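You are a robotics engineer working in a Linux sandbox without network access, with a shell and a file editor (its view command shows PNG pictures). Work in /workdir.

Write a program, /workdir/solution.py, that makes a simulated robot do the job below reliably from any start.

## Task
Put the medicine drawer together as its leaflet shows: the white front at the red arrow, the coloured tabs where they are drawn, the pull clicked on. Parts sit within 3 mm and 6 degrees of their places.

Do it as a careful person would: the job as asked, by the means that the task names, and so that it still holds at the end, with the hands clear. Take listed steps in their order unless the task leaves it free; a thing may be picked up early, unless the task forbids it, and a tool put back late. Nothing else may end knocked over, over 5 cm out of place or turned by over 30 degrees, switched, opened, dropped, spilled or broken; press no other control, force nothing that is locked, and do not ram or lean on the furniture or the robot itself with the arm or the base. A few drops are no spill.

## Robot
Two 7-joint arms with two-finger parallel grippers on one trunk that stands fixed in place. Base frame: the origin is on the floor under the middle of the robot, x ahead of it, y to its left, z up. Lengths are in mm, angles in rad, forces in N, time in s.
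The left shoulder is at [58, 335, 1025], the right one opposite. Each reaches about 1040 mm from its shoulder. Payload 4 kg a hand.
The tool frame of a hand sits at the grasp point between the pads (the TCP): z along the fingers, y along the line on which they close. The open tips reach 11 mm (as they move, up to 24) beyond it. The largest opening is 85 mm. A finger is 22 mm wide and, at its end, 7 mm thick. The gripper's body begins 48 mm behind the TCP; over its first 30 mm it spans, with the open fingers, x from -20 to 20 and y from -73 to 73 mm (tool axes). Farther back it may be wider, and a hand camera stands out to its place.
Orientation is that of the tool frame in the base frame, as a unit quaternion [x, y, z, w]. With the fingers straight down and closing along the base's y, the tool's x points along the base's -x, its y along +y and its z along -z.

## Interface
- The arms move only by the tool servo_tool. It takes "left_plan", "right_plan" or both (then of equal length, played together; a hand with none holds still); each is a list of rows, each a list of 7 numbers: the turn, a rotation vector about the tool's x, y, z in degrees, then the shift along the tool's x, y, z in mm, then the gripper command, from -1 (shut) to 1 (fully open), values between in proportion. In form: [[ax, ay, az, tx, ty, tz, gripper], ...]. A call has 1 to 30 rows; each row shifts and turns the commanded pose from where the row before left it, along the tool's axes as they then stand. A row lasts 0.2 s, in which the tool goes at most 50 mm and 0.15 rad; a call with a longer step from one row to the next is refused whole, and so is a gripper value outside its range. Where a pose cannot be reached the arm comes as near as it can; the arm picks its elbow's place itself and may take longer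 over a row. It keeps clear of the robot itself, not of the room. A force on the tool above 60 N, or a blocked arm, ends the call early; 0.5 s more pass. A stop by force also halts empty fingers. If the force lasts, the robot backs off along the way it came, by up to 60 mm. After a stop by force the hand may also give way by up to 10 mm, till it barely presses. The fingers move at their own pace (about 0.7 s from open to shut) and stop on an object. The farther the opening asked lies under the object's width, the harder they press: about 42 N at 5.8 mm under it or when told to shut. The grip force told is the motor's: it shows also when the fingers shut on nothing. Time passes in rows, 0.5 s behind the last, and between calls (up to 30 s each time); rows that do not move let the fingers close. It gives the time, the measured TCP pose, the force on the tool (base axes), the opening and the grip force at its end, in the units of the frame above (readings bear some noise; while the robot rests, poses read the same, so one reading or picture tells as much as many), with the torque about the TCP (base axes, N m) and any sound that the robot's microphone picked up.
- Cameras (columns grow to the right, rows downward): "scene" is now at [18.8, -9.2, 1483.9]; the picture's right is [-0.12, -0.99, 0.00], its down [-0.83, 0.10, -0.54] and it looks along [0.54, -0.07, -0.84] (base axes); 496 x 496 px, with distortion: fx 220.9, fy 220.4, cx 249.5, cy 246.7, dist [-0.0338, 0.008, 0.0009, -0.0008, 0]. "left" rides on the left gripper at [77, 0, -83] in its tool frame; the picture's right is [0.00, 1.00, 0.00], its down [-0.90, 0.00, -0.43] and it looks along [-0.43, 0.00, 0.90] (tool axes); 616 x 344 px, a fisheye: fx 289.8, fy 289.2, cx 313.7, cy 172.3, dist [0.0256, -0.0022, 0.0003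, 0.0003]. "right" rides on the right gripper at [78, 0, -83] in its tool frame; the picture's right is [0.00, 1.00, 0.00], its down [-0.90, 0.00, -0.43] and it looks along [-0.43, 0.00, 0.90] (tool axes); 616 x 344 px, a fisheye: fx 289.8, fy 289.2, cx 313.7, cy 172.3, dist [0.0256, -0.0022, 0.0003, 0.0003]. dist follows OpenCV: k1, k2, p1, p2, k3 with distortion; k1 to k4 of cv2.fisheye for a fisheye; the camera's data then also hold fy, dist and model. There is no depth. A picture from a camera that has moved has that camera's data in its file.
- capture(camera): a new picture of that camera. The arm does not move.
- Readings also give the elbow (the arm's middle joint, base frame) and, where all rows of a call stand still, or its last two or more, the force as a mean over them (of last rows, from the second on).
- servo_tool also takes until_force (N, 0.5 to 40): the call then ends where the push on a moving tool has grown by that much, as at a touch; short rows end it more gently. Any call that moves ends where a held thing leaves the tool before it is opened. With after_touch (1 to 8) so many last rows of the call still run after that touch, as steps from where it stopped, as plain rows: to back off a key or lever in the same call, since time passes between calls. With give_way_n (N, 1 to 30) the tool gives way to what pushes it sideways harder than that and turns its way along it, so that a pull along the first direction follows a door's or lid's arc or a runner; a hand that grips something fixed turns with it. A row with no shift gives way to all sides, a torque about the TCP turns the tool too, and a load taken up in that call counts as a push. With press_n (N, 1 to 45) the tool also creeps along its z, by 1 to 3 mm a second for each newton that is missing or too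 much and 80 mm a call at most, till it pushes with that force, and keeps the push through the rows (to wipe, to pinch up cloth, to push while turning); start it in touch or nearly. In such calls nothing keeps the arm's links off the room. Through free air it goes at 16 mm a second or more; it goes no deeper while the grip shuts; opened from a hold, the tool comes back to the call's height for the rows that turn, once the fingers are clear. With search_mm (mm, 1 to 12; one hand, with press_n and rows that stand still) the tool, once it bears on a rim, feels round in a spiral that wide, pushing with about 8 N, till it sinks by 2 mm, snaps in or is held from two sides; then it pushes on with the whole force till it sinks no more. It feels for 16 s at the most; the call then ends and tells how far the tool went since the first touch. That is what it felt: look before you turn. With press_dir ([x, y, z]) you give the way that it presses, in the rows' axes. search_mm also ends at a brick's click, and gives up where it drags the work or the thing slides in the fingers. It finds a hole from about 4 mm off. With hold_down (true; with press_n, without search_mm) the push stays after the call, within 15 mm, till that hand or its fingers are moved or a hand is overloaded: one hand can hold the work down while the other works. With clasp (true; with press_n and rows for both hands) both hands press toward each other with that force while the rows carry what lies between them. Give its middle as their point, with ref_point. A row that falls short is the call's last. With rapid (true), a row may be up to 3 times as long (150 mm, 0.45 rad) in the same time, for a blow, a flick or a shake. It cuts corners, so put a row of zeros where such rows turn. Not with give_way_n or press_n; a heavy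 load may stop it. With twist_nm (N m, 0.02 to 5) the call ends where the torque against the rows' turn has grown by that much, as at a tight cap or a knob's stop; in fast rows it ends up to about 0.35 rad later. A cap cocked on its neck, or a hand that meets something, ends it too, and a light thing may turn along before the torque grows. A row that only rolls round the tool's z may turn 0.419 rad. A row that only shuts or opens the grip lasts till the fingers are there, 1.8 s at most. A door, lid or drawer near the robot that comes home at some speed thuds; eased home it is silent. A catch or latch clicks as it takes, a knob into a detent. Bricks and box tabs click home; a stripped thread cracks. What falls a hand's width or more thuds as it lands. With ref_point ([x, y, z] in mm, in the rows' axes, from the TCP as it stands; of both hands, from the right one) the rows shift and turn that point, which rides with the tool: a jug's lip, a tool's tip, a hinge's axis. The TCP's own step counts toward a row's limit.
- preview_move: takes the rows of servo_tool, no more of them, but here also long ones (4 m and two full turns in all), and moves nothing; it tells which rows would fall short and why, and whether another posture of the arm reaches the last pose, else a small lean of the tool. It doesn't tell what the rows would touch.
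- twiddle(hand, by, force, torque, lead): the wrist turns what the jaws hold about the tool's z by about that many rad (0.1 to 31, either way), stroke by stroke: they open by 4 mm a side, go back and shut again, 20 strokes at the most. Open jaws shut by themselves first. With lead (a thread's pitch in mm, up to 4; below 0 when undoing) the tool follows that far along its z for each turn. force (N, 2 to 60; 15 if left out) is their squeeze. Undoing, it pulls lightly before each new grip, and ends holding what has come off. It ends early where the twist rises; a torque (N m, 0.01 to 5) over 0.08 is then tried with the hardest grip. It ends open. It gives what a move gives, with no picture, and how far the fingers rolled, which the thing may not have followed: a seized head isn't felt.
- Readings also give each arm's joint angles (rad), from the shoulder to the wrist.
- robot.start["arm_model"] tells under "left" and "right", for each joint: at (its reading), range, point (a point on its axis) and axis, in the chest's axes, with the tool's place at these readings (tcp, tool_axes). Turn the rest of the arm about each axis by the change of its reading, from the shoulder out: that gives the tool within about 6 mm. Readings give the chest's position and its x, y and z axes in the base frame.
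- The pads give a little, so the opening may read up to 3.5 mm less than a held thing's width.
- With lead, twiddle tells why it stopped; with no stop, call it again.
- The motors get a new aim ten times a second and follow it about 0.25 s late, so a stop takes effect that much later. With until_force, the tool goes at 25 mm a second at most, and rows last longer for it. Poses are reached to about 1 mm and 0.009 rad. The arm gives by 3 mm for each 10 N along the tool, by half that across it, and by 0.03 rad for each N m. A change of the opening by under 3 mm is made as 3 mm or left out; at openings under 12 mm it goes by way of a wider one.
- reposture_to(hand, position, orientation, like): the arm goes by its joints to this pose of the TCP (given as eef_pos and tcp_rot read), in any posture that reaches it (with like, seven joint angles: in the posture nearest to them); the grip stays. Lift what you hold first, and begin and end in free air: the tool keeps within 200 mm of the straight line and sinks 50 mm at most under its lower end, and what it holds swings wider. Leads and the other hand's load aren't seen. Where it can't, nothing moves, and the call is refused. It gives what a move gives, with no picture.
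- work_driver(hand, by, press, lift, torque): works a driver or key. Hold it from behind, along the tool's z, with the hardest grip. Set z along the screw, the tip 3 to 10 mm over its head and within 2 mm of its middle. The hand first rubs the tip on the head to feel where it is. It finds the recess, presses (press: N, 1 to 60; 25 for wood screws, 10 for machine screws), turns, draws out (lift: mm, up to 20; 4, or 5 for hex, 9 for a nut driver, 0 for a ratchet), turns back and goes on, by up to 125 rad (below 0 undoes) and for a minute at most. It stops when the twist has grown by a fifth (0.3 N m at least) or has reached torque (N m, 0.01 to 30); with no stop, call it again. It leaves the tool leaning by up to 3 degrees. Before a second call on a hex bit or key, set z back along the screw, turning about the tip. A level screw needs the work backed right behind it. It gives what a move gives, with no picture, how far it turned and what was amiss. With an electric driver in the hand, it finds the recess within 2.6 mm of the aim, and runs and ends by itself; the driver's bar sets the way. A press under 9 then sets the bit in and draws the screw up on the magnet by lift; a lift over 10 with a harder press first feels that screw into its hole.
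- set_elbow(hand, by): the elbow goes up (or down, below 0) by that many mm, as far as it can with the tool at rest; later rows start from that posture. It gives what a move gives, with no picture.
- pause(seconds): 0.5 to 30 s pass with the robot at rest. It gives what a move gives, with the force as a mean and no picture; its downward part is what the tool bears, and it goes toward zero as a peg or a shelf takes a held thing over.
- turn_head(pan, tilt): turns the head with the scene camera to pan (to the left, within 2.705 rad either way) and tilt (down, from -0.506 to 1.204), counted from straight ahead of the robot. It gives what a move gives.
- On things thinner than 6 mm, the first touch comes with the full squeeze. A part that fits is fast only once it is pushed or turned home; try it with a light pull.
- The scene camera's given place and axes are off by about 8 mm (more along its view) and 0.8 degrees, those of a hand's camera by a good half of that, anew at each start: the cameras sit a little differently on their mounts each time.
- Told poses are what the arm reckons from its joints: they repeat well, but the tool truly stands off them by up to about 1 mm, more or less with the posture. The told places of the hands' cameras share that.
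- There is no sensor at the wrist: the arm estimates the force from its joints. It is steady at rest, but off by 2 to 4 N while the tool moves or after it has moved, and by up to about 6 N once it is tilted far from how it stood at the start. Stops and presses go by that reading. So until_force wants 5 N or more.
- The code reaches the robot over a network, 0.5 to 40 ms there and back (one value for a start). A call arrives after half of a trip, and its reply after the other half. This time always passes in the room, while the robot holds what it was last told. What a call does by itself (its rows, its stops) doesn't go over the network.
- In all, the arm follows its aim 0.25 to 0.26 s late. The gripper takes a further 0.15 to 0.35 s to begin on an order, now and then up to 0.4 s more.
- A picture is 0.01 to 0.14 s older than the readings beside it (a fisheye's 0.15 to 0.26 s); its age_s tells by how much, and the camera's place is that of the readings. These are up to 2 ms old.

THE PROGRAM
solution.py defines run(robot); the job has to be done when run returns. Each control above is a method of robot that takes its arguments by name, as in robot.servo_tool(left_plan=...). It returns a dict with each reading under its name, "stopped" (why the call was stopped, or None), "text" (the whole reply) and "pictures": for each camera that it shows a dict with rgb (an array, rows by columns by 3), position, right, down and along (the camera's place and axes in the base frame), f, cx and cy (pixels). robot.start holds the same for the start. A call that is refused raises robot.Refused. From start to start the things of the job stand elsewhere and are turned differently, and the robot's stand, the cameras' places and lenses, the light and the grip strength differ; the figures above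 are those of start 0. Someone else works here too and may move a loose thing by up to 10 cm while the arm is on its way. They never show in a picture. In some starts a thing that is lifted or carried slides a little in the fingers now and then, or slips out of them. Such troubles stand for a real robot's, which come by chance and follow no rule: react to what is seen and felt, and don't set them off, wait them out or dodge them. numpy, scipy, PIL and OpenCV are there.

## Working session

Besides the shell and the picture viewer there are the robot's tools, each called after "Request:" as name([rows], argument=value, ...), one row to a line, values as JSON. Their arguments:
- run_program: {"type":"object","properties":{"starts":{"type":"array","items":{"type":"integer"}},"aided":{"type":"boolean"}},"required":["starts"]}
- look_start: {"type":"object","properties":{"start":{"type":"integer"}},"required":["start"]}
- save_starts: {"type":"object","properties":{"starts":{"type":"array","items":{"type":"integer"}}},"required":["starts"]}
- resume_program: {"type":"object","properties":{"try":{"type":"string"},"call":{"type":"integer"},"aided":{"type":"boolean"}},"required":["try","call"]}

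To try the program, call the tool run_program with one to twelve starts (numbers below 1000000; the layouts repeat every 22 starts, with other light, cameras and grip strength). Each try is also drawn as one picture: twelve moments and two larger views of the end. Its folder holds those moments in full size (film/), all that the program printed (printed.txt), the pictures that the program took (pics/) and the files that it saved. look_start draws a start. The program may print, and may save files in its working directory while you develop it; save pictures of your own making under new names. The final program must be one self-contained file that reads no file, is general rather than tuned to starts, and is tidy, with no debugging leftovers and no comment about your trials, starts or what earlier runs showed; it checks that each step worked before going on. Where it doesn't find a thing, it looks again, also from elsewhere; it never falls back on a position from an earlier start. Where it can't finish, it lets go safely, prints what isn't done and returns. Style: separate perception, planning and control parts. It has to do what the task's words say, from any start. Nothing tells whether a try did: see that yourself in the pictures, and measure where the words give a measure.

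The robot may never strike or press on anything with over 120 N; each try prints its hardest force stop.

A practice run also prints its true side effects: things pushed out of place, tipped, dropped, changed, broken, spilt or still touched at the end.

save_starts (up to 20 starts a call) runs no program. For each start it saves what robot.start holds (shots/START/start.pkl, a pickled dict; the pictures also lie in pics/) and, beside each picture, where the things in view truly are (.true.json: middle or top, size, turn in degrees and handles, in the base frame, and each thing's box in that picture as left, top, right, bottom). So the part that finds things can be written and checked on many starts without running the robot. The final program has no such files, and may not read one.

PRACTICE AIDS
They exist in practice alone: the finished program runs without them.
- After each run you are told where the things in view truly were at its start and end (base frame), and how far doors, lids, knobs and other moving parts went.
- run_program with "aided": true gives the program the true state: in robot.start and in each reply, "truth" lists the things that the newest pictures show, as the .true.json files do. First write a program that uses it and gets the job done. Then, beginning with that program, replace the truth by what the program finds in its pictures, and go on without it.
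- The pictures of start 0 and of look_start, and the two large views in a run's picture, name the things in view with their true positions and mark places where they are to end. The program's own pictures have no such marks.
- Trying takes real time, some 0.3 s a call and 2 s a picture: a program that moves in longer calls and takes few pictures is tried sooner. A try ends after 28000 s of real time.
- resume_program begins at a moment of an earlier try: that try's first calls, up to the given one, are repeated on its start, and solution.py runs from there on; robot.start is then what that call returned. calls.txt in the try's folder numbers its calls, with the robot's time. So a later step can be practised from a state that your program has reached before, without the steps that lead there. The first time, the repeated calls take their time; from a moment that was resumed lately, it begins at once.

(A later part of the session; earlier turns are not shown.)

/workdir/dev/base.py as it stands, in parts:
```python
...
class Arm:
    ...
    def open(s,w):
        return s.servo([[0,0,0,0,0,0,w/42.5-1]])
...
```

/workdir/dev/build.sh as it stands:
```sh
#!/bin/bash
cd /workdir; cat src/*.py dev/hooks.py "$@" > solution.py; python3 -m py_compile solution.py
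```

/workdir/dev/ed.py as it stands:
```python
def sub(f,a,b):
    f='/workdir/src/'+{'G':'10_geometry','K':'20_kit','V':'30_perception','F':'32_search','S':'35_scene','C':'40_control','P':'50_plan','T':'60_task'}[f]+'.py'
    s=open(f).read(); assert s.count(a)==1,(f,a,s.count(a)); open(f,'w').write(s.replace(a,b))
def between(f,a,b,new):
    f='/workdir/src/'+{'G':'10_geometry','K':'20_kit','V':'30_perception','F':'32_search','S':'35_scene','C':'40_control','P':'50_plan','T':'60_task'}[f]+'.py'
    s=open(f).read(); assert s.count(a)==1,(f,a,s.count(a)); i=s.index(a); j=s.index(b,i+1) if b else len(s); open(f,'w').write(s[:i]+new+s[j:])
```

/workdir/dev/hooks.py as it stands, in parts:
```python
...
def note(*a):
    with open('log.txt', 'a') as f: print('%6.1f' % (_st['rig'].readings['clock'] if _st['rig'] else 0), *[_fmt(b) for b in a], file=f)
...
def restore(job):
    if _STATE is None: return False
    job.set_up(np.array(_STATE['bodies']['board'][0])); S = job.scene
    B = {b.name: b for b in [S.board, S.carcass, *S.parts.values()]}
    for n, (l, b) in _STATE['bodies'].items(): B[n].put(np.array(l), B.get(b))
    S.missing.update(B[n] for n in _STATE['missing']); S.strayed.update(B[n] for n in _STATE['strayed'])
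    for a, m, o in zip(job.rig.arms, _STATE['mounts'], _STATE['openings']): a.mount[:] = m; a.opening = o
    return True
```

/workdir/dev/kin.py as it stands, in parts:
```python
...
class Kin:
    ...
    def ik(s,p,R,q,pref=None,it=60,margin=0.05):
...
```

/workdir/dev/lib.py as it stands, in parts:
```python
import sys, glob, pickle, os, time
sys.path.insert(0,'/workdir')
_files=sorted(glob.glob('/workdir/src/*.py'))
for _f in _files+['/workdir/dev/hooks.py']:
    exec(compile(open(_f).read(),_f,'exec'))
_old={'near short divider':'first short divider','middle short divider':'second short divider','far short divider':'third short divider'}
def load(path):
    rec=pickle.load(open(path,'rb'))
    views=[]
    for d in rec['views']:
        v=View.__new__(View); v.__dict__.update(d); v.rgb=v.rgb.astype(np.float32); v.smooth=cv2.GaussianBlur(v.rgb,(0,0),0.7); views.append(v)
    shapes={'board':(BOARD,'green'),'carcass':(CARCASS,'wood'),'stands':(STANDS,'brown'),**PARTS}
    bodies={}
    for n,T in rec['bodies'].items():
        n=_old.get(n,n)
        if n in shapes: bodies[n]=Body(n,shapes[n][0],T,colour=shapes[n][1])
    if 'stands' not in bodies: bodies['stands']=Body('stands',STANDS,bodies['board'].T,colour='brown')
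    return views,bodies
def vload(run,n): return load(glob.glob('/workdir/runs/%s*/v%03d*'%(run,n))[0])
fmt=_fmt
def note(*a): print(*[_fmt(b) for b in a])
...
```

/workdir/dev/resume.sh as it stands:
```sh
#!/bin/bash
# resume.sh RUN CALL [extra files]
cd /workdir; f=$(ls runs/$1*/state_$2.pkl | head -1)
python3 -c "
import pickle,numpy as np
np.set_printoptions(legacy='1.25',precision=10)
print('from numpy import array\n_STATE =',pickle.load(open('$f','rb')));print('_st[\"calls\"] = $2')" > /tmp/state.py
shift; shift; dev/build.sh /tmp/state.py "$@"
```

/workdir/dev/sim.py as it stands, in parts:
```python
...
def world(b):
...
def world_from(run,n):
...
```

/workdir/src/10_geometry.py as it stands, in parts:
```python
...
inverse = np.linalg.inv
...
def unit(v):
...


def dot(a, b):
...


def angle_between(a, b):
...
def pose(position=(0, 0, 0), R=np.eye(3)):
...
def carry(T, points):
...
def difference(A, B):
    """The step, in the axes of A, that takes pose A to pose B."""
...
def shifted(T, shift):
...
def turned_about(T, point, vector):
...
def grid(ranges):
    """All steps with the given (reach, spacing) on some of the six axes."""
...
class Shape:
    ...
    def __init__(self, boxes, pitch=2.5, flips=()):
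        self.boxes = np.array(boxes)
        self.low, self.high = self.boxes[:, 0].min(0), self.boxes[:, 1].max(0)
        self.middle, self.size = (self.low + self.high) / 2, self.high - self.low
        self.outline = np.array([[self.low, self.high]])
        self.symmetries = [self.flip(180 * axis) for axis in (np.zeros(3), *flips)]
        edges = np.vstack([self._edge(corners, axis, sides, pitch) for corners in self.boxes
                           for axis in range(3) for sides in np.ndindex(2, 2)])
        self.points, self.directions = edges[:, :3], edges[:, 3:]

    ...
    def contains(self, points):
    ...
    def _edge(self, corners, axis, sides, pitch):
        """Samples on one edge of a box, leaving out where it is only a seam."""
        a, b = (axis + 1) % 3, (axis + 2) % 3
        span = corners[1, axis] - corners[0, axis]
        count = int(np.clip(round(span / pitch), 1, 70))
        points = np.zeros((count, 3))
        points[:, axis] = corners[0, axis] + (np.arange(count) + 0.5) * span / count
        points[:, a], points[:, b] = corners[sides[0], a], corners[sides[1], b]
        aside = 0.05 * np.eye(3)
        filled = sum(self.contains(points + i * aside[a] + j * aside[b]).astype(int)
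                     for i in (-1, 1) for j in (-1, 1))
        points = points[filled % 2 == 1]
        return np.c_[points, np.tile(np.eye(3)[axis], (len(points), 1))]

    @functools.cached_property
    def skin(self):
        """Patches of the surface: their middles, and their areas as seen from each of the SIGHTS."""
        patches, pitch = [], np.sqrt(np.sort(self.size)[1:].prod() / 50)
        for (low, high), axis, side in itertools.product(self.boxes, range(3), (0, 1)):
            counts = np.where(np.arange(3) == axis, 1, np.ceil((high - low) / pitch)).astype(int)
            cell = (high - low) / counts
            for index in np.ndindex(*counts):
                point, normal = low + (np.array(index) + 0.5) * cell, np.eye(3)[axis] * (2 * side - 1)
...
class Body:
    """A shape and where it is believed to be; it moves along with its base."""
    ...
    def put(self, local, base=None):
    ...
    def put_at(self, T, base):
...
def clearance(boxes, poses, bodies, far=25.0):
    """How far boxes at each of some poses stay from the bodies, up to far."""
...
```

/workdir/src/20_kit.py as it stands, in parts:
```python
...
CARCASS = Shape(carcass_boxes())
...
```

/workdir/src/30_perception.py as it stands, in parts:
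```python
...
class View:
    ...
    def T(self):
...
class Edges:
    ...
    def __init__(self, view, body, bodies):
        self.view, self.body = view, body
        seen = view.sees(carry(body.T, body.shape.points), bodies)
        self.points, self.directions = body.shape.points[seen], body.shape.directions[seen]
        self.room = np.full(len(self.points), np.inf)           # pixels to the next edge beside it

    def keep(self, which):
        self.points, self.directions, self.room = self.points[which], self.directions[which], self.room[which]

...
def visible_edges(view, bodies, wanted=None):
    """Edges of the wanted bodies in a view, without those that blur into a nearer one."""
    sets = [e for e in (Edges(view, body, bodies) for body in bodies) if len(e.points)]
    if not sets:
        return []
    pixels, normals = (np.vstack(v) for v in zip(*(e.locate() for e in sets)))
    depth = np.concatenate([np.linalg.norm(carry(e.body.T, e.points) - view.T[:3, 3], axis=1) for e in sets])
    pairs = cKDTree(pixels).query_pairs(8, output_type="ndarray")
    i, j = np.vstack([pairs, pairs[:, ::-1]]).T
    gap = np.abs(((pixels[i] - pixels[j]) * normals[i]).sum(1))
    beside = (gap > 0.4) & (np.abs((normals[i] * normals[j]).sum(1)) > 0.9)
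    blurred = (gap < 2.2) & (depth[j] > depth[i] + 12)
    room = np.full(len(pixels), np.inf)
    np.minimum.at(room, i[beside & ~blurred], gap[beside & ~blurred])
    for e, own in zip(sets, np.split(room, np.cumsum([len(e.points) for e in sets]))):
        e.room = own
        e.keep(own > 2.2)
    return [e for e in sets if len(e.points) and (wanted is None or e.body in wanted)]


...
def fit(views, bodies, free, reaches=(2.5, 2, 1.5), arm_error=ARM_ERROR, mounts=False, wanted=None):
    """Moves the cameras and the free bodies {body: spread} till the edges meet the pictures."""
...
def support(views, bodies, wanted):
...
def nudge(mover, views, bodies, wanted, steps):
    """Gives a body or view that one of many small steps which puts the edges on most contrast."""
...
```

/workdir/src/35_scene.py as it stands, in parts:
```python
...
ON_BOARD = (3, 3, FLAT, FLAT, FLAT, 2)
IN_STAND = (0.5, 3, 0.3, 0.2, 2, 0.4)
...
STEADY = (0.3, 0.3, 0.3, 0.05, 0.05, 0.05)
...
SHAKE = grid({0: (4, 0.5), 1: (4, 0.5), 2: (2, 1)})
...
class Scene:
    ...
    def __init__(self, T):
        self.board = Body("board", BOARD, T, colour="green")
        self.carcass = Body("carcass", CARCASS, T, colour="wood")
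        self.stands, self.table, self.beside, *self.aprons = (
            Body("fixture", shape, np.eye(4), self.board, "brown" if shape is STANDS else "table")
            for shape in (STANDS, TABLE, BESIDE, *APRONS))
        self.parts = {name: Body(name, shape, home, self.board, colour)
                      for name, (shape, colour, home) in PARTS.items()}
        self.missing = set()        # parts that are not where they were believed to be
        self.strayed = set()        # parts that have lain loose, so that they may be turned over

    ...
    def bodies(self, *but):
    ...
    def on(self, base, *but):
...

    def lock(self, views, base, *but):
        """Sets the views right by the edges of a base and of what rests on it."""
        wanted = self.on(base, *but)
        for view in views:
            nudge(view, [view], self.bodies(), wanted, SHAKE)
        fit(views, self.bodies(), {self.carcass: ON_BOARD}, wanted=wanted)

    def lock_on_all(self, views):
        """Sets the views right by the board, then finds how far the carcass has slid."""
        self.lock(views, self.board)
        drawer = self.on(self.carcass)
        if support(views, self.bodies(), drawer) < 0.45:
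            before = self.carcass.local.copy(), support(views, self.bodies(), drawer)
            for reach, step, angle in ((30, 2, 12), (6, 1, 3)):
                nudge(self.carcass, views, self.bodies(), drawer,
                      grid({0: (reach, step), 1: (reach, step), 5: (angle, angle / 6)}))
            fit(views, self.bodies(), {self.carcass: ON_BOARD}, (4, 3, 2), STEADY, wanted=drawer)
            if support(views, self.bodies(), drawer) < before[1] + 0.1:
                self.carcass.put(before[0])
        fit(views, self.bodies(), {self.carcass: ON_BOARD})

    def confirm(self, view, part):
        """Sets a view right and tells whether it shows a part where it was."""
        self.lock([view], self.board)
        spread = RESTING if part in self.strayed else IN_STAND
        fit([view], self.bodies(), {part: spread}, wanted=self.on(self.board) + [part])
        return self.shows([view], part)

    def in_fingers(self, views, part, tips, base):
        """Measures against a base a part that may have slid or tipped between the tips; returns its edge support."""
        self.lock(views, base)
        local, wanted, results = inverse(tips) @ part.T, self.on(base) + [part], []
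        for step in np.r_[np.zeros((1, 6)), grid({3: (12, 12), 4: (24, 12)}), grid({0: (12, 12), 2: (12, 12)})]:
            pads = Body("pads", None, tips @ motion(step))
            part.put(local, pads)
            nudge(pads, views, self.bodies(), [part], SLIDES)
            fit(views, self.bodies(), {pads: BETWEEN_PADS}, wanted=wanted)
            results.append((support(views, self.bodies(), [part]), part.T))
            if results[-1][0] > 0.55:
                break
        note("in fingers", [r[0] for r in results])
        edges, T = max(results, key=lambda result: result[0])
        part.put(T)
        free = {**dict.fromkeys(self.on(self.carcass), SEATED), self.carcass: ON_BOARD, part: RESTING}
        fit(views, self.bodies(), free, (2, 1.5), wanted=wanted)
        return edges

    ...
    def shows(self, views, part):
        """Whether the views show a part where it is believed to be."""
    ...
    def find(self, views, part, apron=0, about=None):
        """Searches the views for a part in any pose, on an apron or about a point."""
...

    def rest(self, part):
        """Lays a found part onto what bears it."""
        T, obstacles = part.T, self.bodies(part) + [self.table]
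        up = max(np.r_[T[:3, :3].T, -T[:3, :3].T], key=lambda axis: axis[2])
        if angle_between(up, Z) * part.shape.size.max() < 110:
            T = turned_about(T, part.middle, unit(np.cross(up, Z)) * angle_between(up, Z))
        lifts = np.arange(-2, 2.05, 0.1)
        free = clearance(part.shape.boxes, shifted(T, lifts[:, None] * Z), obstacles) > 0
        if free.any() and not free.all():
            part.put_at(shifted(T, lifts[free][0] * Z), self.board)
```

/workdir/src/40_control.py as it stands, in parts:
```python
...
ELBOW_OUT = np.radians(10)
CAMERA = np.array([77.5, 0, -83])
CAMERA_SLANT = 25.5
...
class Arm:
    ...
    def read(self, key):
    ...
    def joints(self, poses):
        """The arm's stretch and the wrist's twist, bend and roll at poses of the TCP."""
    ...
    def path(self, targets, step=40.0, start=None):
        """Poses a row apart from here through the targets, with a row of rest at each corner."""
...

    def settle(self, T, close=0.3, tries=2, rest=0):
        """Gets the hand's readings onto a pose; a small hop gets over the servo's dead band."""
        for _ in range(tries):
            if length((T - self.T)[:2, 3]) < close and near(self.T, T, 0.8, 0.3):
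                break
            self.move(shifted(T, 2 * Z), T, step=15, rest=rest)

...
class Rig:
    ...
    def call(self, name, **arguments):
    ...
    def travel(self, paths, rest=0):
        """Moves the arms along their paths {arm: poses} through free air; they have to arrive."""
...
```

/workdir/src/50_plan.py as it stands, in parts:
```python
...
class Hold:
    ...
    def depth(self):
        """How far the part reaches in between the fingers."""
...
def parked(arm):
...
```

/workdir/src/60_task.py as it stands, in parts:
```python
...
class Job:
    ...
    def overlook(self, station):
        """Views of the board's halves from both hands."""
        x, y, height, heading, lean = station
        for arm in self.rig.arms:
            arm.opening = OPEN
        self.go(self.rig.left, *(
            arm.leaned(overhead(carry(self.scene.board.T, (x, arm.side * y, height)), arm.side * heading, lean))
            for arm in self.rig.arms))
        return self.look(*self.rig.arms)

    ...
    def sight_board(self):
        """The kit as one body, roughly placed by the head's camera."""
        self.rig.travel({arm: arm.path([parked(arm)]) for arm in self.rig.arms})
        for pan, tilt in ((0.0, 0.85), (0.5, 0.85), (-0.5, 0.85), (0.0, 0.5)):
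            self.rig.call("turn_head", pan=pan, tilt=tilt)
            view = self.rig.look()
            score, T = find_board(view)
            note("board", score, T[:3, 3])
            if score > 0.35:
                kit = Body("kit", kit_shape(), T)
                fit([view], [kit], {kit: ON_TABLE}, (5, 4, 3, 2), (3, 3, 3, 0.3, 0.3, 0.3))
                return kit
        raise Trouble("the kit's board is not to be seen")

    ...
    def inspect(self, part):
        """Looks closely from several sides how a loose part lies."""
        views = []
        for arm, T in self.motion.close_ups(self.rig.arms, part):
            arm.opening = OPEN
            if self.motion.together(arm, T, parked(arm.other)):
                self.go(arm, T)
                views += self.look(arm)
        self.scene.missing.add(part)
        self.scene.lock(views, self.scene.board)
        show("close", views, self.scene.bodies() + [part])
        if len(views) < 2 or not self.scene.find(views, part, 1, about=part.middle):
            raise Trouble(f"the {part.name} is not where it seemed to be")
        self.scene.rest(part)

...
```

```bash
cd /workdir && cat runs/021_start4/log.txt | cut -c1-300; python3 -c "
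import pickle;d=pickle.load(open('shots/4/start.pkl','rb'))
for k in d:
    if k.startswith(('left','right')) and ('pos' in k or 'rot' in k or 'joint' in k): print(k,d[k])"
awk '/PICK second short/{p=1} /PICK third/{p=0} /PICK name/{p=1} p' runs/021_start0/log.txt | grep -v -E "checkpoint|shows|in fingers|force on the tool changed" | sed 's/\.00//g' | cut -c1-175
```

```text
   3.0     > servo_tool right hand out of reach, approached as far as the arm can: row 12 (row 12: joint 6, 7 at its end (1 is at the shoulder); short by 2.0 mm and 0.087 rad)
   3.0 NOT THERE [-106.37 49.95 -25.73 6.19 10.02 -60.96] [-0.48 0.24 -0.48 1.71 -0.07 1.06 1.90] [1589.59 69.28 121.79 109.32 86.68 90.96]
left_eef_pos [516.5, 168.8, 1024.5]
left_tcp_rot [-0.004, 1.0, -0.001, 0.0]
left_joint angles [-0.084, 0.532, -0.71, 1.347, 0.342, 1.386, 2.515]
right_eef_pos [551.5, -388.6, 1020.6]
right_tcp_rot [0.0, 1.0, 0.0, 0.001]
right_joint angles [0.389, 0.559, 0.883, 1.356, -0.426, 1.421, -2.663]
 167.5 PICK second short divider l w4.0 tip[0 -33 29] z[0 -0.50 -0.87] x[0 -0.90 0.50] 22
 172.3   [v023_pick]
 177.7 gripped None 4.10 4 [0.90 1.40 1.40] [0.27 -0.32 -0.49 -0.09 -0.42 -0.14]
 179.1 plans [0.55]
 180.7     > servo_tool stopped in row 4 (left hand): the held thing left the tool; the commanded pose is now the measured one
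 180.7 DROP at [[735.80 184.70 891.10] [486.20 -349 1017.60]]
 180.7 TROUBLE the part slipped out of the fingers
 189.4   [v024_search]
 189.4 best of [772.39 774.28 744.12] [0.94 0.94 0.88]
 189.4 FIND second short divider 2527 0.94 0.93 0.19 [50.21 191.77 1.22 0.08 -0.43 0.14]
 205.8   [v025_close]
 205.8 best of [1571.26 1500.27 1440 1499.58] [0.86 0.76 0.63 0.77]
 205.8 FIND second short divider 671 0.86 0.94 0.13 [49.83 191.78 0.47 0.39 0.15 -179.87]
 205.8 plans [1.49 3.33]
 205.8 PICK second short divider l w4.0 tip[0 -33 24] z[0 -0.26 -0.97] x[0 -1 0.30] 22
 218.3   [v026_pick]
 223.7 gripped None 4.10 4 [-1.70 0.30 1.40] [-0.52 -0.15 -0.55 -0.29 0.08 -0.05]
 225.1 plans [0.67]
 233.5 measure [0.62 0.90] [0.43 -0.02 -0.27 -0.12 -0.20 -0.15] base [0.79 0.78]
 233.5   [v027_held]
 237.5 measure [0.80 0.94] [0.21 -2.19 -2.71 -3.65 0.22 0] base [0.75 0.79]
 237.5   [v028_held]
 237.5 miss [-0.20 -2.28 -2.84 -3.63 0.09 0.01]
 241.5 measure [0.82 0.84] [0.18 0.75 0.08 0.04 -0.06 -0.18] base [0.72 0.78]
 241.5   [v029_held]
 241.5 miss [0.20 0.07 -0.04 -0.17 -0.13 -0.18]
 247.1 lowered [0.11 -0.40 -0.09 -0.25 0.13 -0.05] [-0.30 0.40 6]
 250.6 in place [0.81]
 250.6 SEATED second short divider 0.81 [-0.09 0.01 -0.19 0.02 -0.43 0.08]
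 250.6   [v030_done]
 250.6 plans [2.88 inf]
 408.1 PICK name plate r w2.0 tip[0 0 30] z[0 -0 -1] x[0 1 -0] 22
 415.1   [v053_pick]
 420.3 gripped None 2.40 2 [-0.20 -1.30 1.20] [0.36 0.23 -0.23 0.01 0.08 -0.04]
 421.7 plans [4.25]
 423.6     > servo_tool stopped in row 5 (right hand): the held thing left the tool; the commanded pose is now the measured one
 423.6 DROP at [[652 -197.90 894.20] [473.70 361.60 1017]]
 423.6 TROUBLE the part slipped out of the fingers
 432.1   [v054_search]
 432.1 best of [591.60 592.42] [0.99 0.99]
 432.1 FIND name plate 618 0.99 0.94 -0.25 [31.33 -225.39 1.79 -29.59 -87.32 -27.67]
 448.6   [v055_close]
 448.6 best of [1677.04 1677.04] [0.99 0.99]
 448.6 FIND name plate 415 0.99 0.97 0.49 [1.88 -204.23 3.13 27.91 86.27 -29.17]
 448.6 plans [inf inf 15.10]
 448.6 PICK name plate r w50.0 tip[1 0 6] z[1 0 0] x[0 0 1] 7
 459.6   [v056_pick]
 465.3     > servo_tool stopped in row 2 (right hand): the held thing left the tool; the commanded pose is now the measured one
 465.3 DROP at [[696.10 -195.90 778]]
 465.3 TROUBLE the part slipped out of the fingers
 473.3   [v057_search]
 473.3 best of [568.32 457.68] [0.99 0.66]
 473.3 FIND name plate 661 0.99 0.95 0.43 [-3.63 -215.78 1.44 106.15 -34.43 107.06]
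 491.5   [v058_close]
 491.5 best of [1573.86 1326.91] [0.98 0.48]
 491.5 FIND name plate 447 0.98 0.97 2.47 [25.43 -236.93 3.83 -28.53 -87.07 -27.97]
 491.5 plans [inf inf 14.68]
 491.5 PICK name plate r w36.0 tip[-1 -20 18] z[-1 0 0] x[0 1 0] 22
 498.8   [v059_pick]
 505.5 gripped None 0 36 [-1.40 0.50 4] [1.43 -0.94 -2.09 -0.10 0.34 -0.34]
 509.0 TROUBLE the fingers did not get hold of the name plate
 516.6   [v060_search]
 516.6 best of [562.72 484.86] [0.97 0.75]
 516.6 FIND name plate 633 0.97 0.94 -0.21 [28.29 -238.11 1.84 -28.60 -88.31 -28.03]
 535.8   [v061_close]
 535.8 best of [1566.38 1256.36] [0.98 0.55]
 535.8 FIND name plate 446 0.98 0.97 2.12 [28.30 -238.20 3.19 -27.81 -86.43 -28.28]
 535.8 plans [inf inf 15.28]
 535.8 PICK name plate r w36.0 tip[-1 -20 18] z[-1 0 0] x[0 1 0] 12
 541.6   [v062_pick]
 547.4 gripped None 0 36 [-0.30 -0.50 5] [1.05 0.76 -2.51 -0.08 0.24 0.01]
 550.8 TROUBLE the fingers did not get hold of the name plate
 558.4   [v063_search]
 558.4 best of [519.86 460.58] [0.99 0.74]
 558.4 FIND name plate 667 0.99 0.95 -0.29 [6.20 -222.31 0.91 107.32 -30.83 109.73]
 578.6   [v064_close]
 578.6 best of [1632.45 1365.53] [0.99 0.61]
 578.6 FIND name plate 408 0.99 0.97 1.94 [5.77 -222.64 3.16 25.82 86.52 -25.33]
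 578.6 plans [inf inf 14.71]
 578.6 PICK name plate r w36.0 tip[1 -16 18] z[1 0 0] x[0 -1 0] 12
 588.2   [v065_pick]
 593.6     > servo_tool stopped in row 2 (right hand): the held thing left the tool; the commanded pose is now the measured one
 593.6 DROP at [[703.90 -224.50 777.40]]
 593.6 TROUBLE the part slipped out of the fingers
```

```bash
cd /workdir && ls runs/021_start0/state_* | tr '\n' ' '; grep -n -A1 "423.6 TROUBLE" runs/021_start0/log.txt; python3 dev/v.py /tmp/a.png 021_start0 55:0 56:0 58:0 59:0 2>&1 | tail -3; cat dev/v.py
```

```text
runs/021_start0/state_120.pkl runs/021_start0/state_128.pkl runs/021_start0/state_166.pkl runs/021_start0/state_187.pkl runs/021_start0/state_213.pkl runs/021_start0/state_234.pkl runs/021_start0/state_259.pkl runs/021_start0/state_283.pkl runs/021_start0/state_291.pkl runs/021_start0/state_31.pkl runs/021_start0/state_310.pkl runs/021_start0/state_330.pkl runs/021_start0/state_350.pkl runs/021_start0/state_53.pkl runs/021_start0/state_75.pkl 256: 423.6 TROUBLE the part slipped out of the fingers
257- 423.6 checkpoint at call 291
# usage: v.py out.png run pkl-prefix[:viewidx[:x0,y0,x1,y1[:scale[:raw]]]] ...
from lib import *
out=sys.argv[1]; run_=glob.glob('/workdir/runs/'+sys.argv[2]+'*')[0]
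ims=[]
for a in sys.argv[3:]:
    p=a.split(':')
    views,bodies=load(glob.glob(run_+'/v%03d*'%int(p[0]))[0])
    idx=range(len(views)) if len(p)<2 or p[1]=='' else [int(p[1])]
    for i in idx:
        s=float(p[3]) if len(p)>3 and p[3] else (2 if len(p)<3 else 4)
        im=overlay(views[i],[] if len(p)>4 else list(bodies.values()),s)
        if len(p)>2 and p[2]:
            x0,y0,x1,y1=[int(int(v)*s) for v in p[2].split(',')]; im=im[y0:y1,x0:x1]
        ims.append(im)
W=1300; rows=[];cur=[];w=0
for im in ims:
    if cur and w+im.shape[1]>W: rows.append(cur);cur=[];w=0
    cur.append(im);w+=im.shape[1]
rows.append(cur)
W=max(sum(i.shape[1] for i in r) for r in rows)
o=[]
for r in rows:
    h=max(i.shape[0] for i in r); c=np.zeros((h,W,3),np.uint8);x=0
    for i in r: c[:i.shape[0],x:x+i.shape[1]]=i;x+=i.shape[1]
    o.append(c)
cv2.imwrite(out,np.vstack(o))
```

View /tmp/a.png

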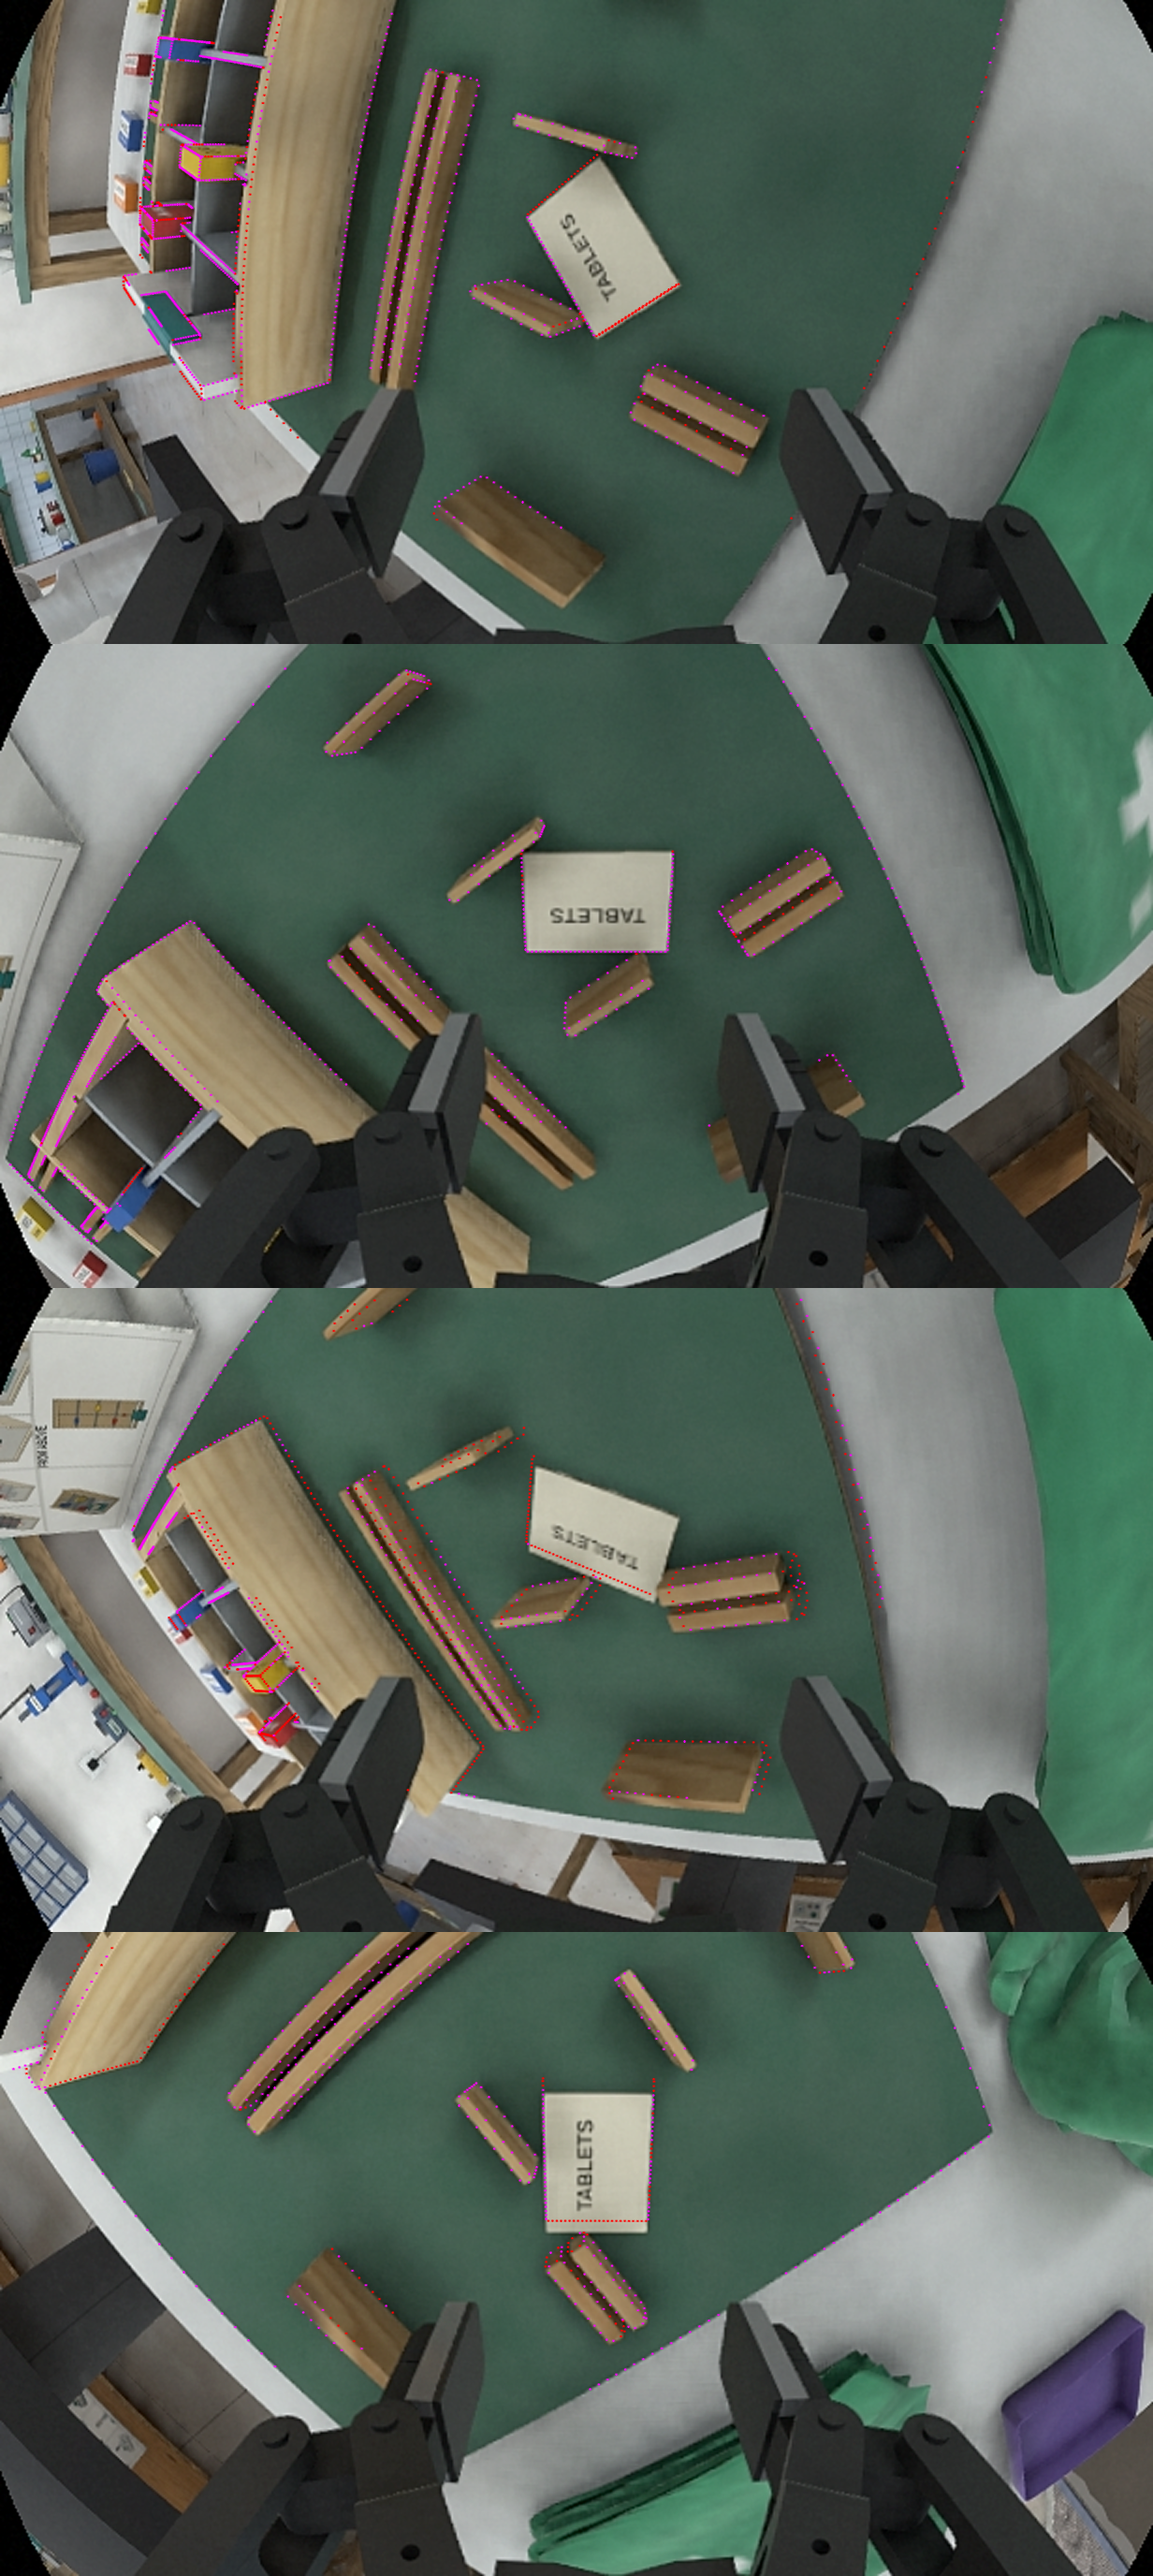

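```bash
cd /workdir/dev && python3 - <<'EOF'
from ed import *
sub('G','self.points, self.directions = edges[:, :3], edges[:, 3:]','self.points, self.directions, self.inwards = np.split(edges, 3, axis=1)')
between('G','        aside = 0.05 * np.eye(3)','    @functools.cached_property','''        quarters = np.array([i * np.eye(3)[a] + j * np.eye(3)[b] for i in (-1, 1) for j in (-1, 1)])
        filled = np.array([self.contains(points + 0.05 * quarter) for quarter in quarters]).T
        return np.c_[points, np.tile(np.eye(3)[axis], (count, 1)), filled @ quarters][filled.sum(1) % 2 == 1]

''')
sub('G','"""Samples on one edge of a box, leaving out where it is only a seam."""','"""Samples on one edge of a box, unless it is only a seam: point, direction, way into the shape."""')
sub('V','''        self.room = np.full(len(self.points), np.inf)           # pixels to the next edge beside it
''','''        self.room = np.full(len(self.points), np.inf)           # pixels to the next edge beside it
        sight, inwards = self.points - carry(inverse(body.T), view.T[:3, 3]), body.shape.inwards[seen]
        self.on_outline = np.abs(dot(sight, inwards)) < np.abs(dot(sight, np.cross(self.directions, inwards)))
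''')
sub('V','''    blurred = (gap < 2.2) & (depth[j] > depth[i] + 12)
''','''    outline = np.concatenate([e.on_outline for e in sets])
    blurred = (gap < 2.2) & ((depth[j] > depth[i] + 12) | (outline[i] & ~outline[j] & (depth[j] > depth[i] - 5)))
''')
sub('V','without those that blur into a nearer one.','without those that blur into a stronger one.')
sub('S','self.carcass = Body("carcass", CARCASS, T, colour="wood")','self.carcass = Body("carcass", CARCASS, np.eye(4), self.board, "wood")')
between('S','    def lock(self, views, base, *but):','    def in_fingers(','''    def lock(self, views, base, *but):
        """Sets the views right by the edges of a base and of what rests on it; board and carcass may have slid a little."""
        wanted = self.on(base, *but)
        for view in views:
            nudge(view, [view], self.bodies(), wanted, SHAKE)
        fit(views, self.bodies(), dict.fromkeys({base, self.carcass}, ON_BOARD), wanted=wanted)

    def follow(self, views, base):
        """Searches for the board or the carcass if its edges are not where they were."""
        def agreement():
            return support(views, self.bodies(), [base, self.stands] if base is self.board else self.on(base))

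        best = agreement(), base.local.copy()
        for reaches in ((12,), (40, 6), (100, 25, 6)):
            if best[0] > 0.55:
                break
            base.put(best[1], base.base)
            for reach in reaches:
                angle = min(reach / 2, 12)
                nudge(base, views, self.bodies(), self.on(base),
                      grid({0: (reach, reach / 12), 1: (reach, reach / 12), 5: (angle, angle / 6)}))
            fit(views, self.bodies(), {base: ON_BOARD}, (4, 3, 2), STEADY, wanted=self.on(base))
            note("follow", base.name, best[0], agreement(), difference(best[1], base.local))
            if agreement() > best[0] + 0.1:
                best = agreement(), base.local.copy()
        base.put(best[1], base.base)

    def lock_on_all(self, views):
        """Sets the views right by everything, after finding how far the board and the carcass have slid."""
        self.lock(views, self.board)
        self.follow(views, self.board)
        self.follow(views, self.carcass)
        self.lock(views, self.board)

    def slide(self, views, part):
        """Fits a part that lies loose by sliding and turning it on what bears it."""
        carrier = Body("carrier", None, pose(part.middle))
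        part.put_at(part.T, carrier)
        fit(views, self.bodies(), {carrier: ON_BOARD}, arm_error=STEADY, wanted=self.bodies())
        part.put_at(part.T, self.board)

    def confirm(self, view, part):
        """Sets a view right and tells whether it shows a part where it was."""
        self.lock([view], self.board)
        if part in self.strayed:
            self.slide([view], part)
        else:
            fit([view], self.bodies(), {part: IN_STAND})
        return self.shows([view], part)

''')
between('S','    def rest(self, part):',None,'''    def rest(self, views, part):
        """Lays a found part onto what bears it."""
        up = max(np.r_[part.T[:3, :3].T, -part.T[:3, :3].T], key=lambda axis: axis[2])
        if angle_between(up, Z) * part.shape.size.max() < 110:
            part.put_at(turned_about(part.T, part.middle, unit(np.cross(up, Z)) * angle_between(up, Z)), self.board)
        lifts = np.arange(-3, 2.05, 0.1)
        core = part.shape.boxes + np.array([[0.3], [-0.3]])
        free = clearance(core, shifted(part.T, lifts[:, None] * Z), self.bodies(part) + [self.table]) > 0
        note("rest", angle_between(up, Z), lifts[free][:1])
        if free.any() and not free.all():
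            part.put_at(shifted(part.T, (lifts[free][0] + 0.25) * Z), self.board)
            self.slide(views, part)


''')
sub('T','self.scene.rest(part)','self.scene.rest(views, part)')
sub('T','''        self.scene.missing.add(part)
        self.scene.lock(views, self.scene.board)
''','''        self.scene.missing.add(part)
        self.scene.lock_on_all(views)
''')
EOF
sed -i 's/S.board.put(B\[.board.\].T); S.carcass.put(B\[.carcass.\].T)/S.board.put(B["board"].T); S.carcass.put_at(B["carcass"].T,S.board)/' sim.py
cat > t10.py <<'EOF'
from sim import *
for n in (55,58,61,64):
    rig,S,pl,views=world_from('021_start0',n); p=S.parts['name plate']; S.missing.add(p)
    for v in views: v.error=np.eye(4)
    t=time.time(); S.lock_on_all(views); print('board',fmt(difference(np.eye(4),S.board.T)),fmt(difference(np.eye(4),S.carcass.local)),[fmt(support([v],S.bodies(),S.bodies())) for v in views],time.time()-t)
    S.find(views,p,1,about=p.middle); S.rest(views,p); print(fmt(p.middle),support(views,S.bodies(),[p]))
EOF
python3 t10.py | sed 's/\.00//g'
```

```text
board [690.13 19.34 750.07 -0 -0 -0.10] [0.89 -0.51 0 0.01 -0.01 0.21] ['0.85', '0.88', '0.85'] 0.9150140285491943
best of [1663.58 1666.03] [0.82 0.83]
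FIND name plate 416 0.83 0.97 -0.01 [30.34 -225.42 4.57 -109.70 35.82 103.38]
rest 3.30 [-1.60]
[705.59 -195.95 752.27] 0.7828418230563002
board [692.20 23.20 750.07 -0 -0 0.31] [0.86 -0.50 0 0 -0.01 0.32] ['0.85', '0.78', '0.87'] 0.815087080001831
best of [1572.69 1547.37] [0.75 0.77]
FIND name plate 407 0.75 0.97 0.21 [21.22 -240.84 4.58 -108.93 35.57 104.04]
rest 2.54 [-2.10]
[700.03 -207.06 752.02] 0.8542274052478134
board [691.61 23.31 750.07 -0 -0 0.32] [1.20 -0.59 0 0 -0 0.06] ['0.84', '0.80', '0.81'] 0.8739359378814697
best of [1587.16 1593.63] [0.78 0.80]
FIND name plate 423 0.80 0.97 0.75 [-4.66 -221.09 2.79 104.88 -35.93 109.01]
rest 2.37 [-1.30]
[702.85 -208.48 752.35] 0.7431192660550459
board [691.42 23.18 750.07 -0 -0 0.27] [1.06 -0.66 -0 -0 -0 0.17] ['0.86', '0.84', '0.87'] 0.8138015270233154
best of [1614.91 1612.96] [0.83 0.83]
FIND name plate 383 0.83 0.96 0.83 [2.62 -226.36 2.56 104.91 -31.92 111.95]
rest 3.58 [-1.50]
[710.54 -213.21 752.48] 0.7303370786516854
```

```bash
cd /workdir && python3 dev/v.py /tmp/a.png 021_start0 55:0:270,70,380,190:5:r 56:0:265,90,375,210:5:r; 
```

```text
(no output)
```

View /tmp/a.png

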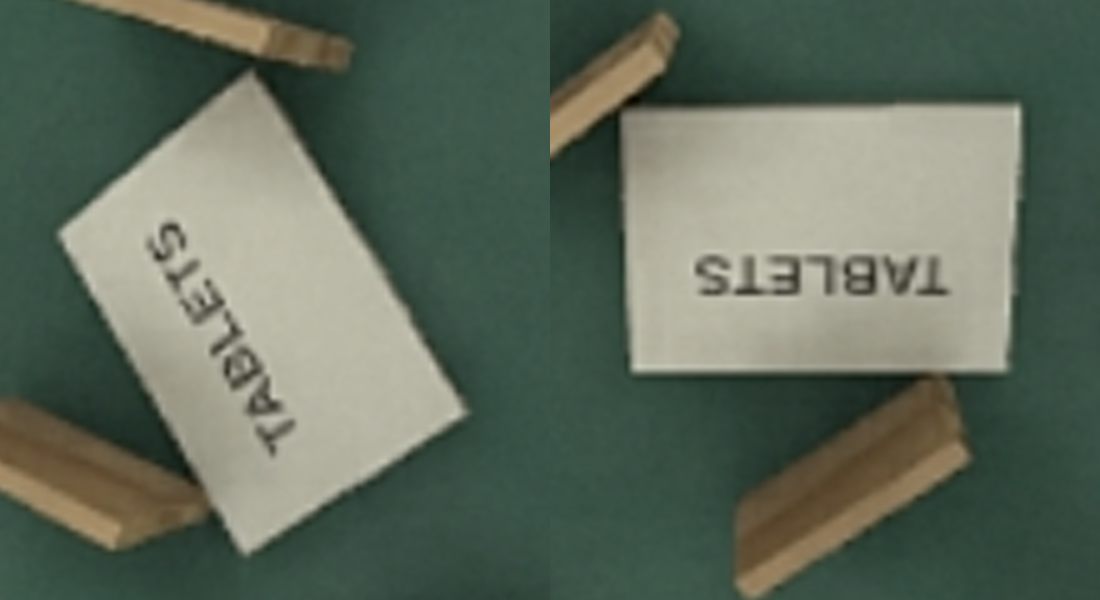

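```bash
cd /workdir/dev && python3 - <<'EOF'
from ed import *
sub('G','self.points, self.directions, self.inwards = np.split(edges, 3, axis=1)','self.points, self.directions = edges[:, :3], edges[:, 3:]')
between('G','        quarters = np.array(','    @functools.cached_property','''        aside = 0.05 * np.eye(3)
        filled = sum(self.contains(points + i * aside[a] + j * aside[b]).astype(int)
                     for i in (-1, 1) for j in (-1, 1))
        points = points[filled % 2 == 1]
        return np.c_[points, np.tile(np.eye(3)[axis], (len(points), 1))]

''')
sub('G','"""Samples on one edge of a box, unless it is only a seam: point, direction, way into the shape."""','"""Samples on one edge of a box, leaving out where it is only a seam."""')
between('V','        sight, inwards = self.points','\n    def keep','')
between('V','    outline = np.concatenate([e.on_outline','    room = np.full(len(pixels)','''    blurred = (gap < 2.2) & (depth[j] > depth[i] + 12)
''')
sub('V','without those that blur into a stronger one.','without those that blur into a nearer one.')
sub('S','* part.shape.size.max() < 110:','* part.shape.size.max() < 220:')
sub('T','''        self.rig.travel({arm: arm.path([parked(arm)]) for arm in self.rig.arms})
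''','''        for arm in self.rig.arms:
            arm.reposture(parked(arm))
''')
sub('C','''    def settle(self''','''    def reposture(self, T):
        """Goes by the joints to a pose, with the elbow up and the wrist unwound; free air only."""
        like = np.array([0.0, 0.3, 0.0, 1.8, 0.0, 1.0, 1.4 * self.side])
        self.rig.call("reposture_to", hand=self.name, position=T[:3, 3].tolist(), like=like.tolist(),
                      orientation=Rotation.from_matrix(T[:3, :3]).as_quat().tolist())
        note("reposture", self.read("joint angles"), self.joints(T), difference(T, self.T))

    def settle(self''')
EOF
python3 t10.py | sed 's/\.00//g'; grep -h -m2 "joint angles" ../runs/021_start3/calls.txt | head -2; cat kin.py | head -30
```

```text
board [690.14 19.35 750.07 -0 -0 -0.09] [0.93 -0.51 0 0.01 -0.01 0.22] ['0.85', '0.87', '0.86'] 0.891974687576294
best of [1676.99 1676.52] [0.99 0.99]
FIND name plate 416 0.99 0.97 0.36 [1.76 -204.13 3.14 27.92 86.38 -29.10]
rest 0.80 [-2.60]
[705.77 -195.93 751.03] 0.9931740614334471
board [692.21 23.21 750.07 -0 -0 0.31] [0.86 -0.48 0 0 -0.01 0.33] ['0.85', '0.78', '0.87'] 0.8181347846984863
best of [1562.43 1561.64] [0.98 0.98]
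FIND name plate 407 0.98 0.97 0.42 [21.64 -240.83 3.68 -106.57 35.27 106.46]
rest 0.30 [-2.90]
[700.44 -207.24 751.07] 0.9863013698630136
board [691.62 23.31 750.07 -0 -0 0.32] [1.18 -0.59 0 0 -0 0.07] ['0.84', '0.80', '0.81'] 0.8516778945922852
best of [1564.71 1565.39] [0.97 0.98]
FIND name plate 423 0.98 0.97 1.27 [-4.06 -220.89 3.37 28.43 86.91 -28.23]
rest 0.21 [-2.60]
[702.72 -208.47 751.04] 0.9829545454545454
board [691.41 23.17 750.07 -0 -0 0.27] [1.05 -0.65 -0 -0 -0 0.17] ['0.85', '0.84', '0.87'] 0.8055007457733154
best of [1636.76 1636.85] [0.99 0.99]
FIND name plate 383 0.99 0.97 1.02 [33.11 -245.91 3.68 -109.73 32 107.32]
rest 1.23 [-2.60]
[710.46 -213.17 751.06] 0.9961089494163424
def rot_about(a,t):
    K=np.array([[0,-a[2],a[1]],[a[2],0,-a[0]],[-a[1],a[0],0]])
    return np.eye(3)+np.sin(t)*K+(1-np.cos(t))*K@K
class Kin:
    def __init__(s,start,side):
        m=start['arm_model'][side]
        C=np.array(start['chest axes'],float).T; c=np.array(start['chest position'],float)
        s.at=np.array(m['at']); s.lo,s.hi=np.array(m['range']).T
        s.pt=np.array(m['point'])@C.T+c; s.ax=np.array(m['axis'])@C.T; s.ax/=np.linalg.norm(s.ax,axis=1,keepdims=True)
        s.tcp=C@np.array(m['tcp'])+c; s.T=Rot.from_matrix(C@np.array(m['tool_axes']).T).as_matrix()
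    def fk(s,q):
        R=np.eye(3); t=np.zeros(3); pts=[]; axs=[]
        for i in range(7):
            pts.append(R@s.pt[i]+t); axs.append(R@s.ax[i])
            Ri=rot_about(s.ax[i],q[i]-s.at[i]); t=t+R@(s.pt[i]-Ri@s.pt[i]); R=R@Ri
        return R@s.tcp+t,R@s.T,np.array(pts),np.array(axs)
    def ik(s,p,R,q,pref=None,it=60,margin=0.05):
        q=np.array(q,float); Rm=R.as_matrix()
        for k in range(it):
            t,T,pts,axs=s.fk(q)
            e=np.r_[(p-t)/300,Rot.from_matrix(Rm@T.T).as_rotvec()]
            J=np.vstack([np.cross(axs,t-pts).T/300,axs.T])
            Ji=J.T@np.linalg.inv(J@J.T+1e-3*np.eye(6)); dq=Ji@e
            if pref is not None and k<it//2: dq+=0.2*(np.eye(7)-Ji@J)@(pref-q)
            elif np.linalg.norm(e)<1e-4: break
            q=np.clip(q+dq*min(1,0.4/np.abs(dq).max()),s.lo+margin,s.hi-margin)
        return q,np.linalg.norm(e)*300
```

```bash
cd /workdir/dev && sed -i 's/lifts = np.arange(-3, 2.05, 0.1)/lifts = np.arange(-5, 2.05, 0.1)/' ../src/35_scene.py && cat > t8.py <<'EOF'
from sim import *
Rot=Rotation
exec(open('kin.py').read())
rig,S,pl=world(20)
for a in rig.arms:
    K=Kin(rig.readings,a.name); T=parked(a)
    for q7 in (1.4,-1.4):
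        like=np.array([0,0.3,0,1.8,0,1.0,q7]); q,e=K.ik(T[:3,3],Rot.from_matrix(T[:3,:3]),like,like)
        print(a.name,q7,fmt(q),fmt(e),fmt(a.joints(T)))
EOF
python3 t8.py
```

```text
left 1.4 [-0.40 0.20 0.18 1.79 -0.52 1.11 1.58] 0.00 [468.29 -18.22 59.31 79.04]
left -1.4 [-0.73 0.21 -0.22 1.78 -0.43 1.07 1.49] 0.00 [468.29 -18.22 59.31 79.04]
right 1.4 [-0.40 0.20 0.18 1.79 -0.52 1.12 1.58] 0.00 [468.45 18.22 59.32 -79.05]
right -1.4 [-0.73 0.21 -0.22 1.78 -0.43 1.07 1.49] 0.00 [468.45 18.22 59.32 -79.05]
```

```bash
cd /workdir/dev && python3 - <<'EOF'
from ed import *
sub('C','''        like = np.array([0.0, 0.3, 0.0, 1.8, 0.0, 1.0, 1.4 * self.side])
''','')
sub('C','like=like.tolist(),','like=EASY_POSTURE,')
sub('C','CAMERA = np.array','EASY_POSTURE = [-0.55, 0.2, 0.0, 1.8, -0.45, 1.1, 1.5]\nCAMERA = np.array')
s=open('hooks.py').read()
s=s.replace("B[n].put(np.array(l), B.get(b))\n","B[n].put(np.array(l), B.get(b))\n    if not S.carcass.base: S.carcass.put_at(S.carcass.T, S.board)\n")
open('hooks.py','w').write(s)
EOF
cd ..; cat > dev/lg.sh <<'EOF'
#!/bin/bash
# lg.sh RUN [from-pattern] [n]
f=$(ls -d /workdir/runs/$1* | head -1)/log.txt
awk -v pat="${2:-.}" '$0~pat{p=1} p' $f | grep -v -E "shows|force on the tool changed|best of" | sed 's/\.00//g; s/^ *//' | awk '{ if ($2 ~ /^\[v/) printf " %s", $2; else printf "\n%s", $0 }' | cut -c1-${W:-185} | head -n ${3:-60}
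EOF
chmod +x dev/lg.sh; dev/resume.sh 021_start0 291
```

```text
(no output)
```

Request:
resume_program(try="021_start0", call=291)

```text
start 0: the program ran to its end; ended at 582 s after 80 calls; force stops 0; side effects: none; picture: runs/022_start0/film.png
truly, at the start (base frame, mm): drawer front middle [560.0, 225.0, 786.0], turned -90.0 degrees; drawer back middle [620.0, 225.0, 776.0], turned 90.0 degrees; long divider middle [680.0, -115.0, 774.0], turned 0.0 degrees; short divider middle [680.0, 225.0, 774.0], turned -90.0 degrees; red index tab middle [680.0, -180.0, 775.0], turned -90.0 degrees; short divider middle [800.0, 225.0, 774.0], turned -90.0 degrees; yellow index tab middle [740.0, -180.0, 775.0], turned -90.0 degrees; short divider middle [740.0, 225.0, 774.0], turned -90.0 degrees; blue index tab middle [800.0, -180.0, 775.0], turned -90.0 degrees; name plate middle [670.0, -248.0, 769.0], turned -90.0 degrees; teal pull middle [580.0, -205.0, 779.0], turned -90.0 degrees; plaster pack middle [565.0, 420.0, 748.0], turned -87.0 degrees; gauze pack middle [640.0, 415.0, 748.0], turned -94.0 degrees; ointment pack middle [715.0, 420.0, 748.0], turned -88.0 degrees
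truly, at the end (base frame, mm): drawer front middle [591.0, 19.0, 791.0], turned -90.0 degrees; drawer back middle [791.0, 20.0, 781.0], turned 90.0 degrees; long divider middle [691.0, 20.0, 779.0], turned 0.0 degrees; short divider middle [741.0, 20.0, 779.0], turned -90.0 degrees; red index tab middle [641.0, 55.0, 804.0], turned -89.0 degrees; short divider middle [641.0, 19.0, 779.0], turned -90.0 degrees; yellow index tab middle [691.0, -16.0, 804.0], turned -90.0 degrees; short divider middle [691.0, 19.0, 779.0], turned 90.0 degrees; blue index tab middle [741.0, 56.0, 804.0], turned -91.0 degrees; name plate middle [582.0, 19.0, 809.0], turned 90.0 degrees; teal pull middle [581.0, 19.0, 806.0], turned -90.0 degrees; plaster pack middle [565.0, 420.0, 748.0], turned -87.0 degrees; folded green t-shirt middle [661.0, -425.0, 771.0], turned -89.0 degrees; gauze pack middle [640.0, 415.0, 748.0], turned -94.0 degrees; folded green t-shirt middle [660.0, -434.0, 750.0], turned -91.0 degrees; ointment pack middle [715.0, 420.0, 748.0], turned -88.0 degrees
Try 1 for the name plate: the part slipped out of the fingers.
The drawer is put together.
```

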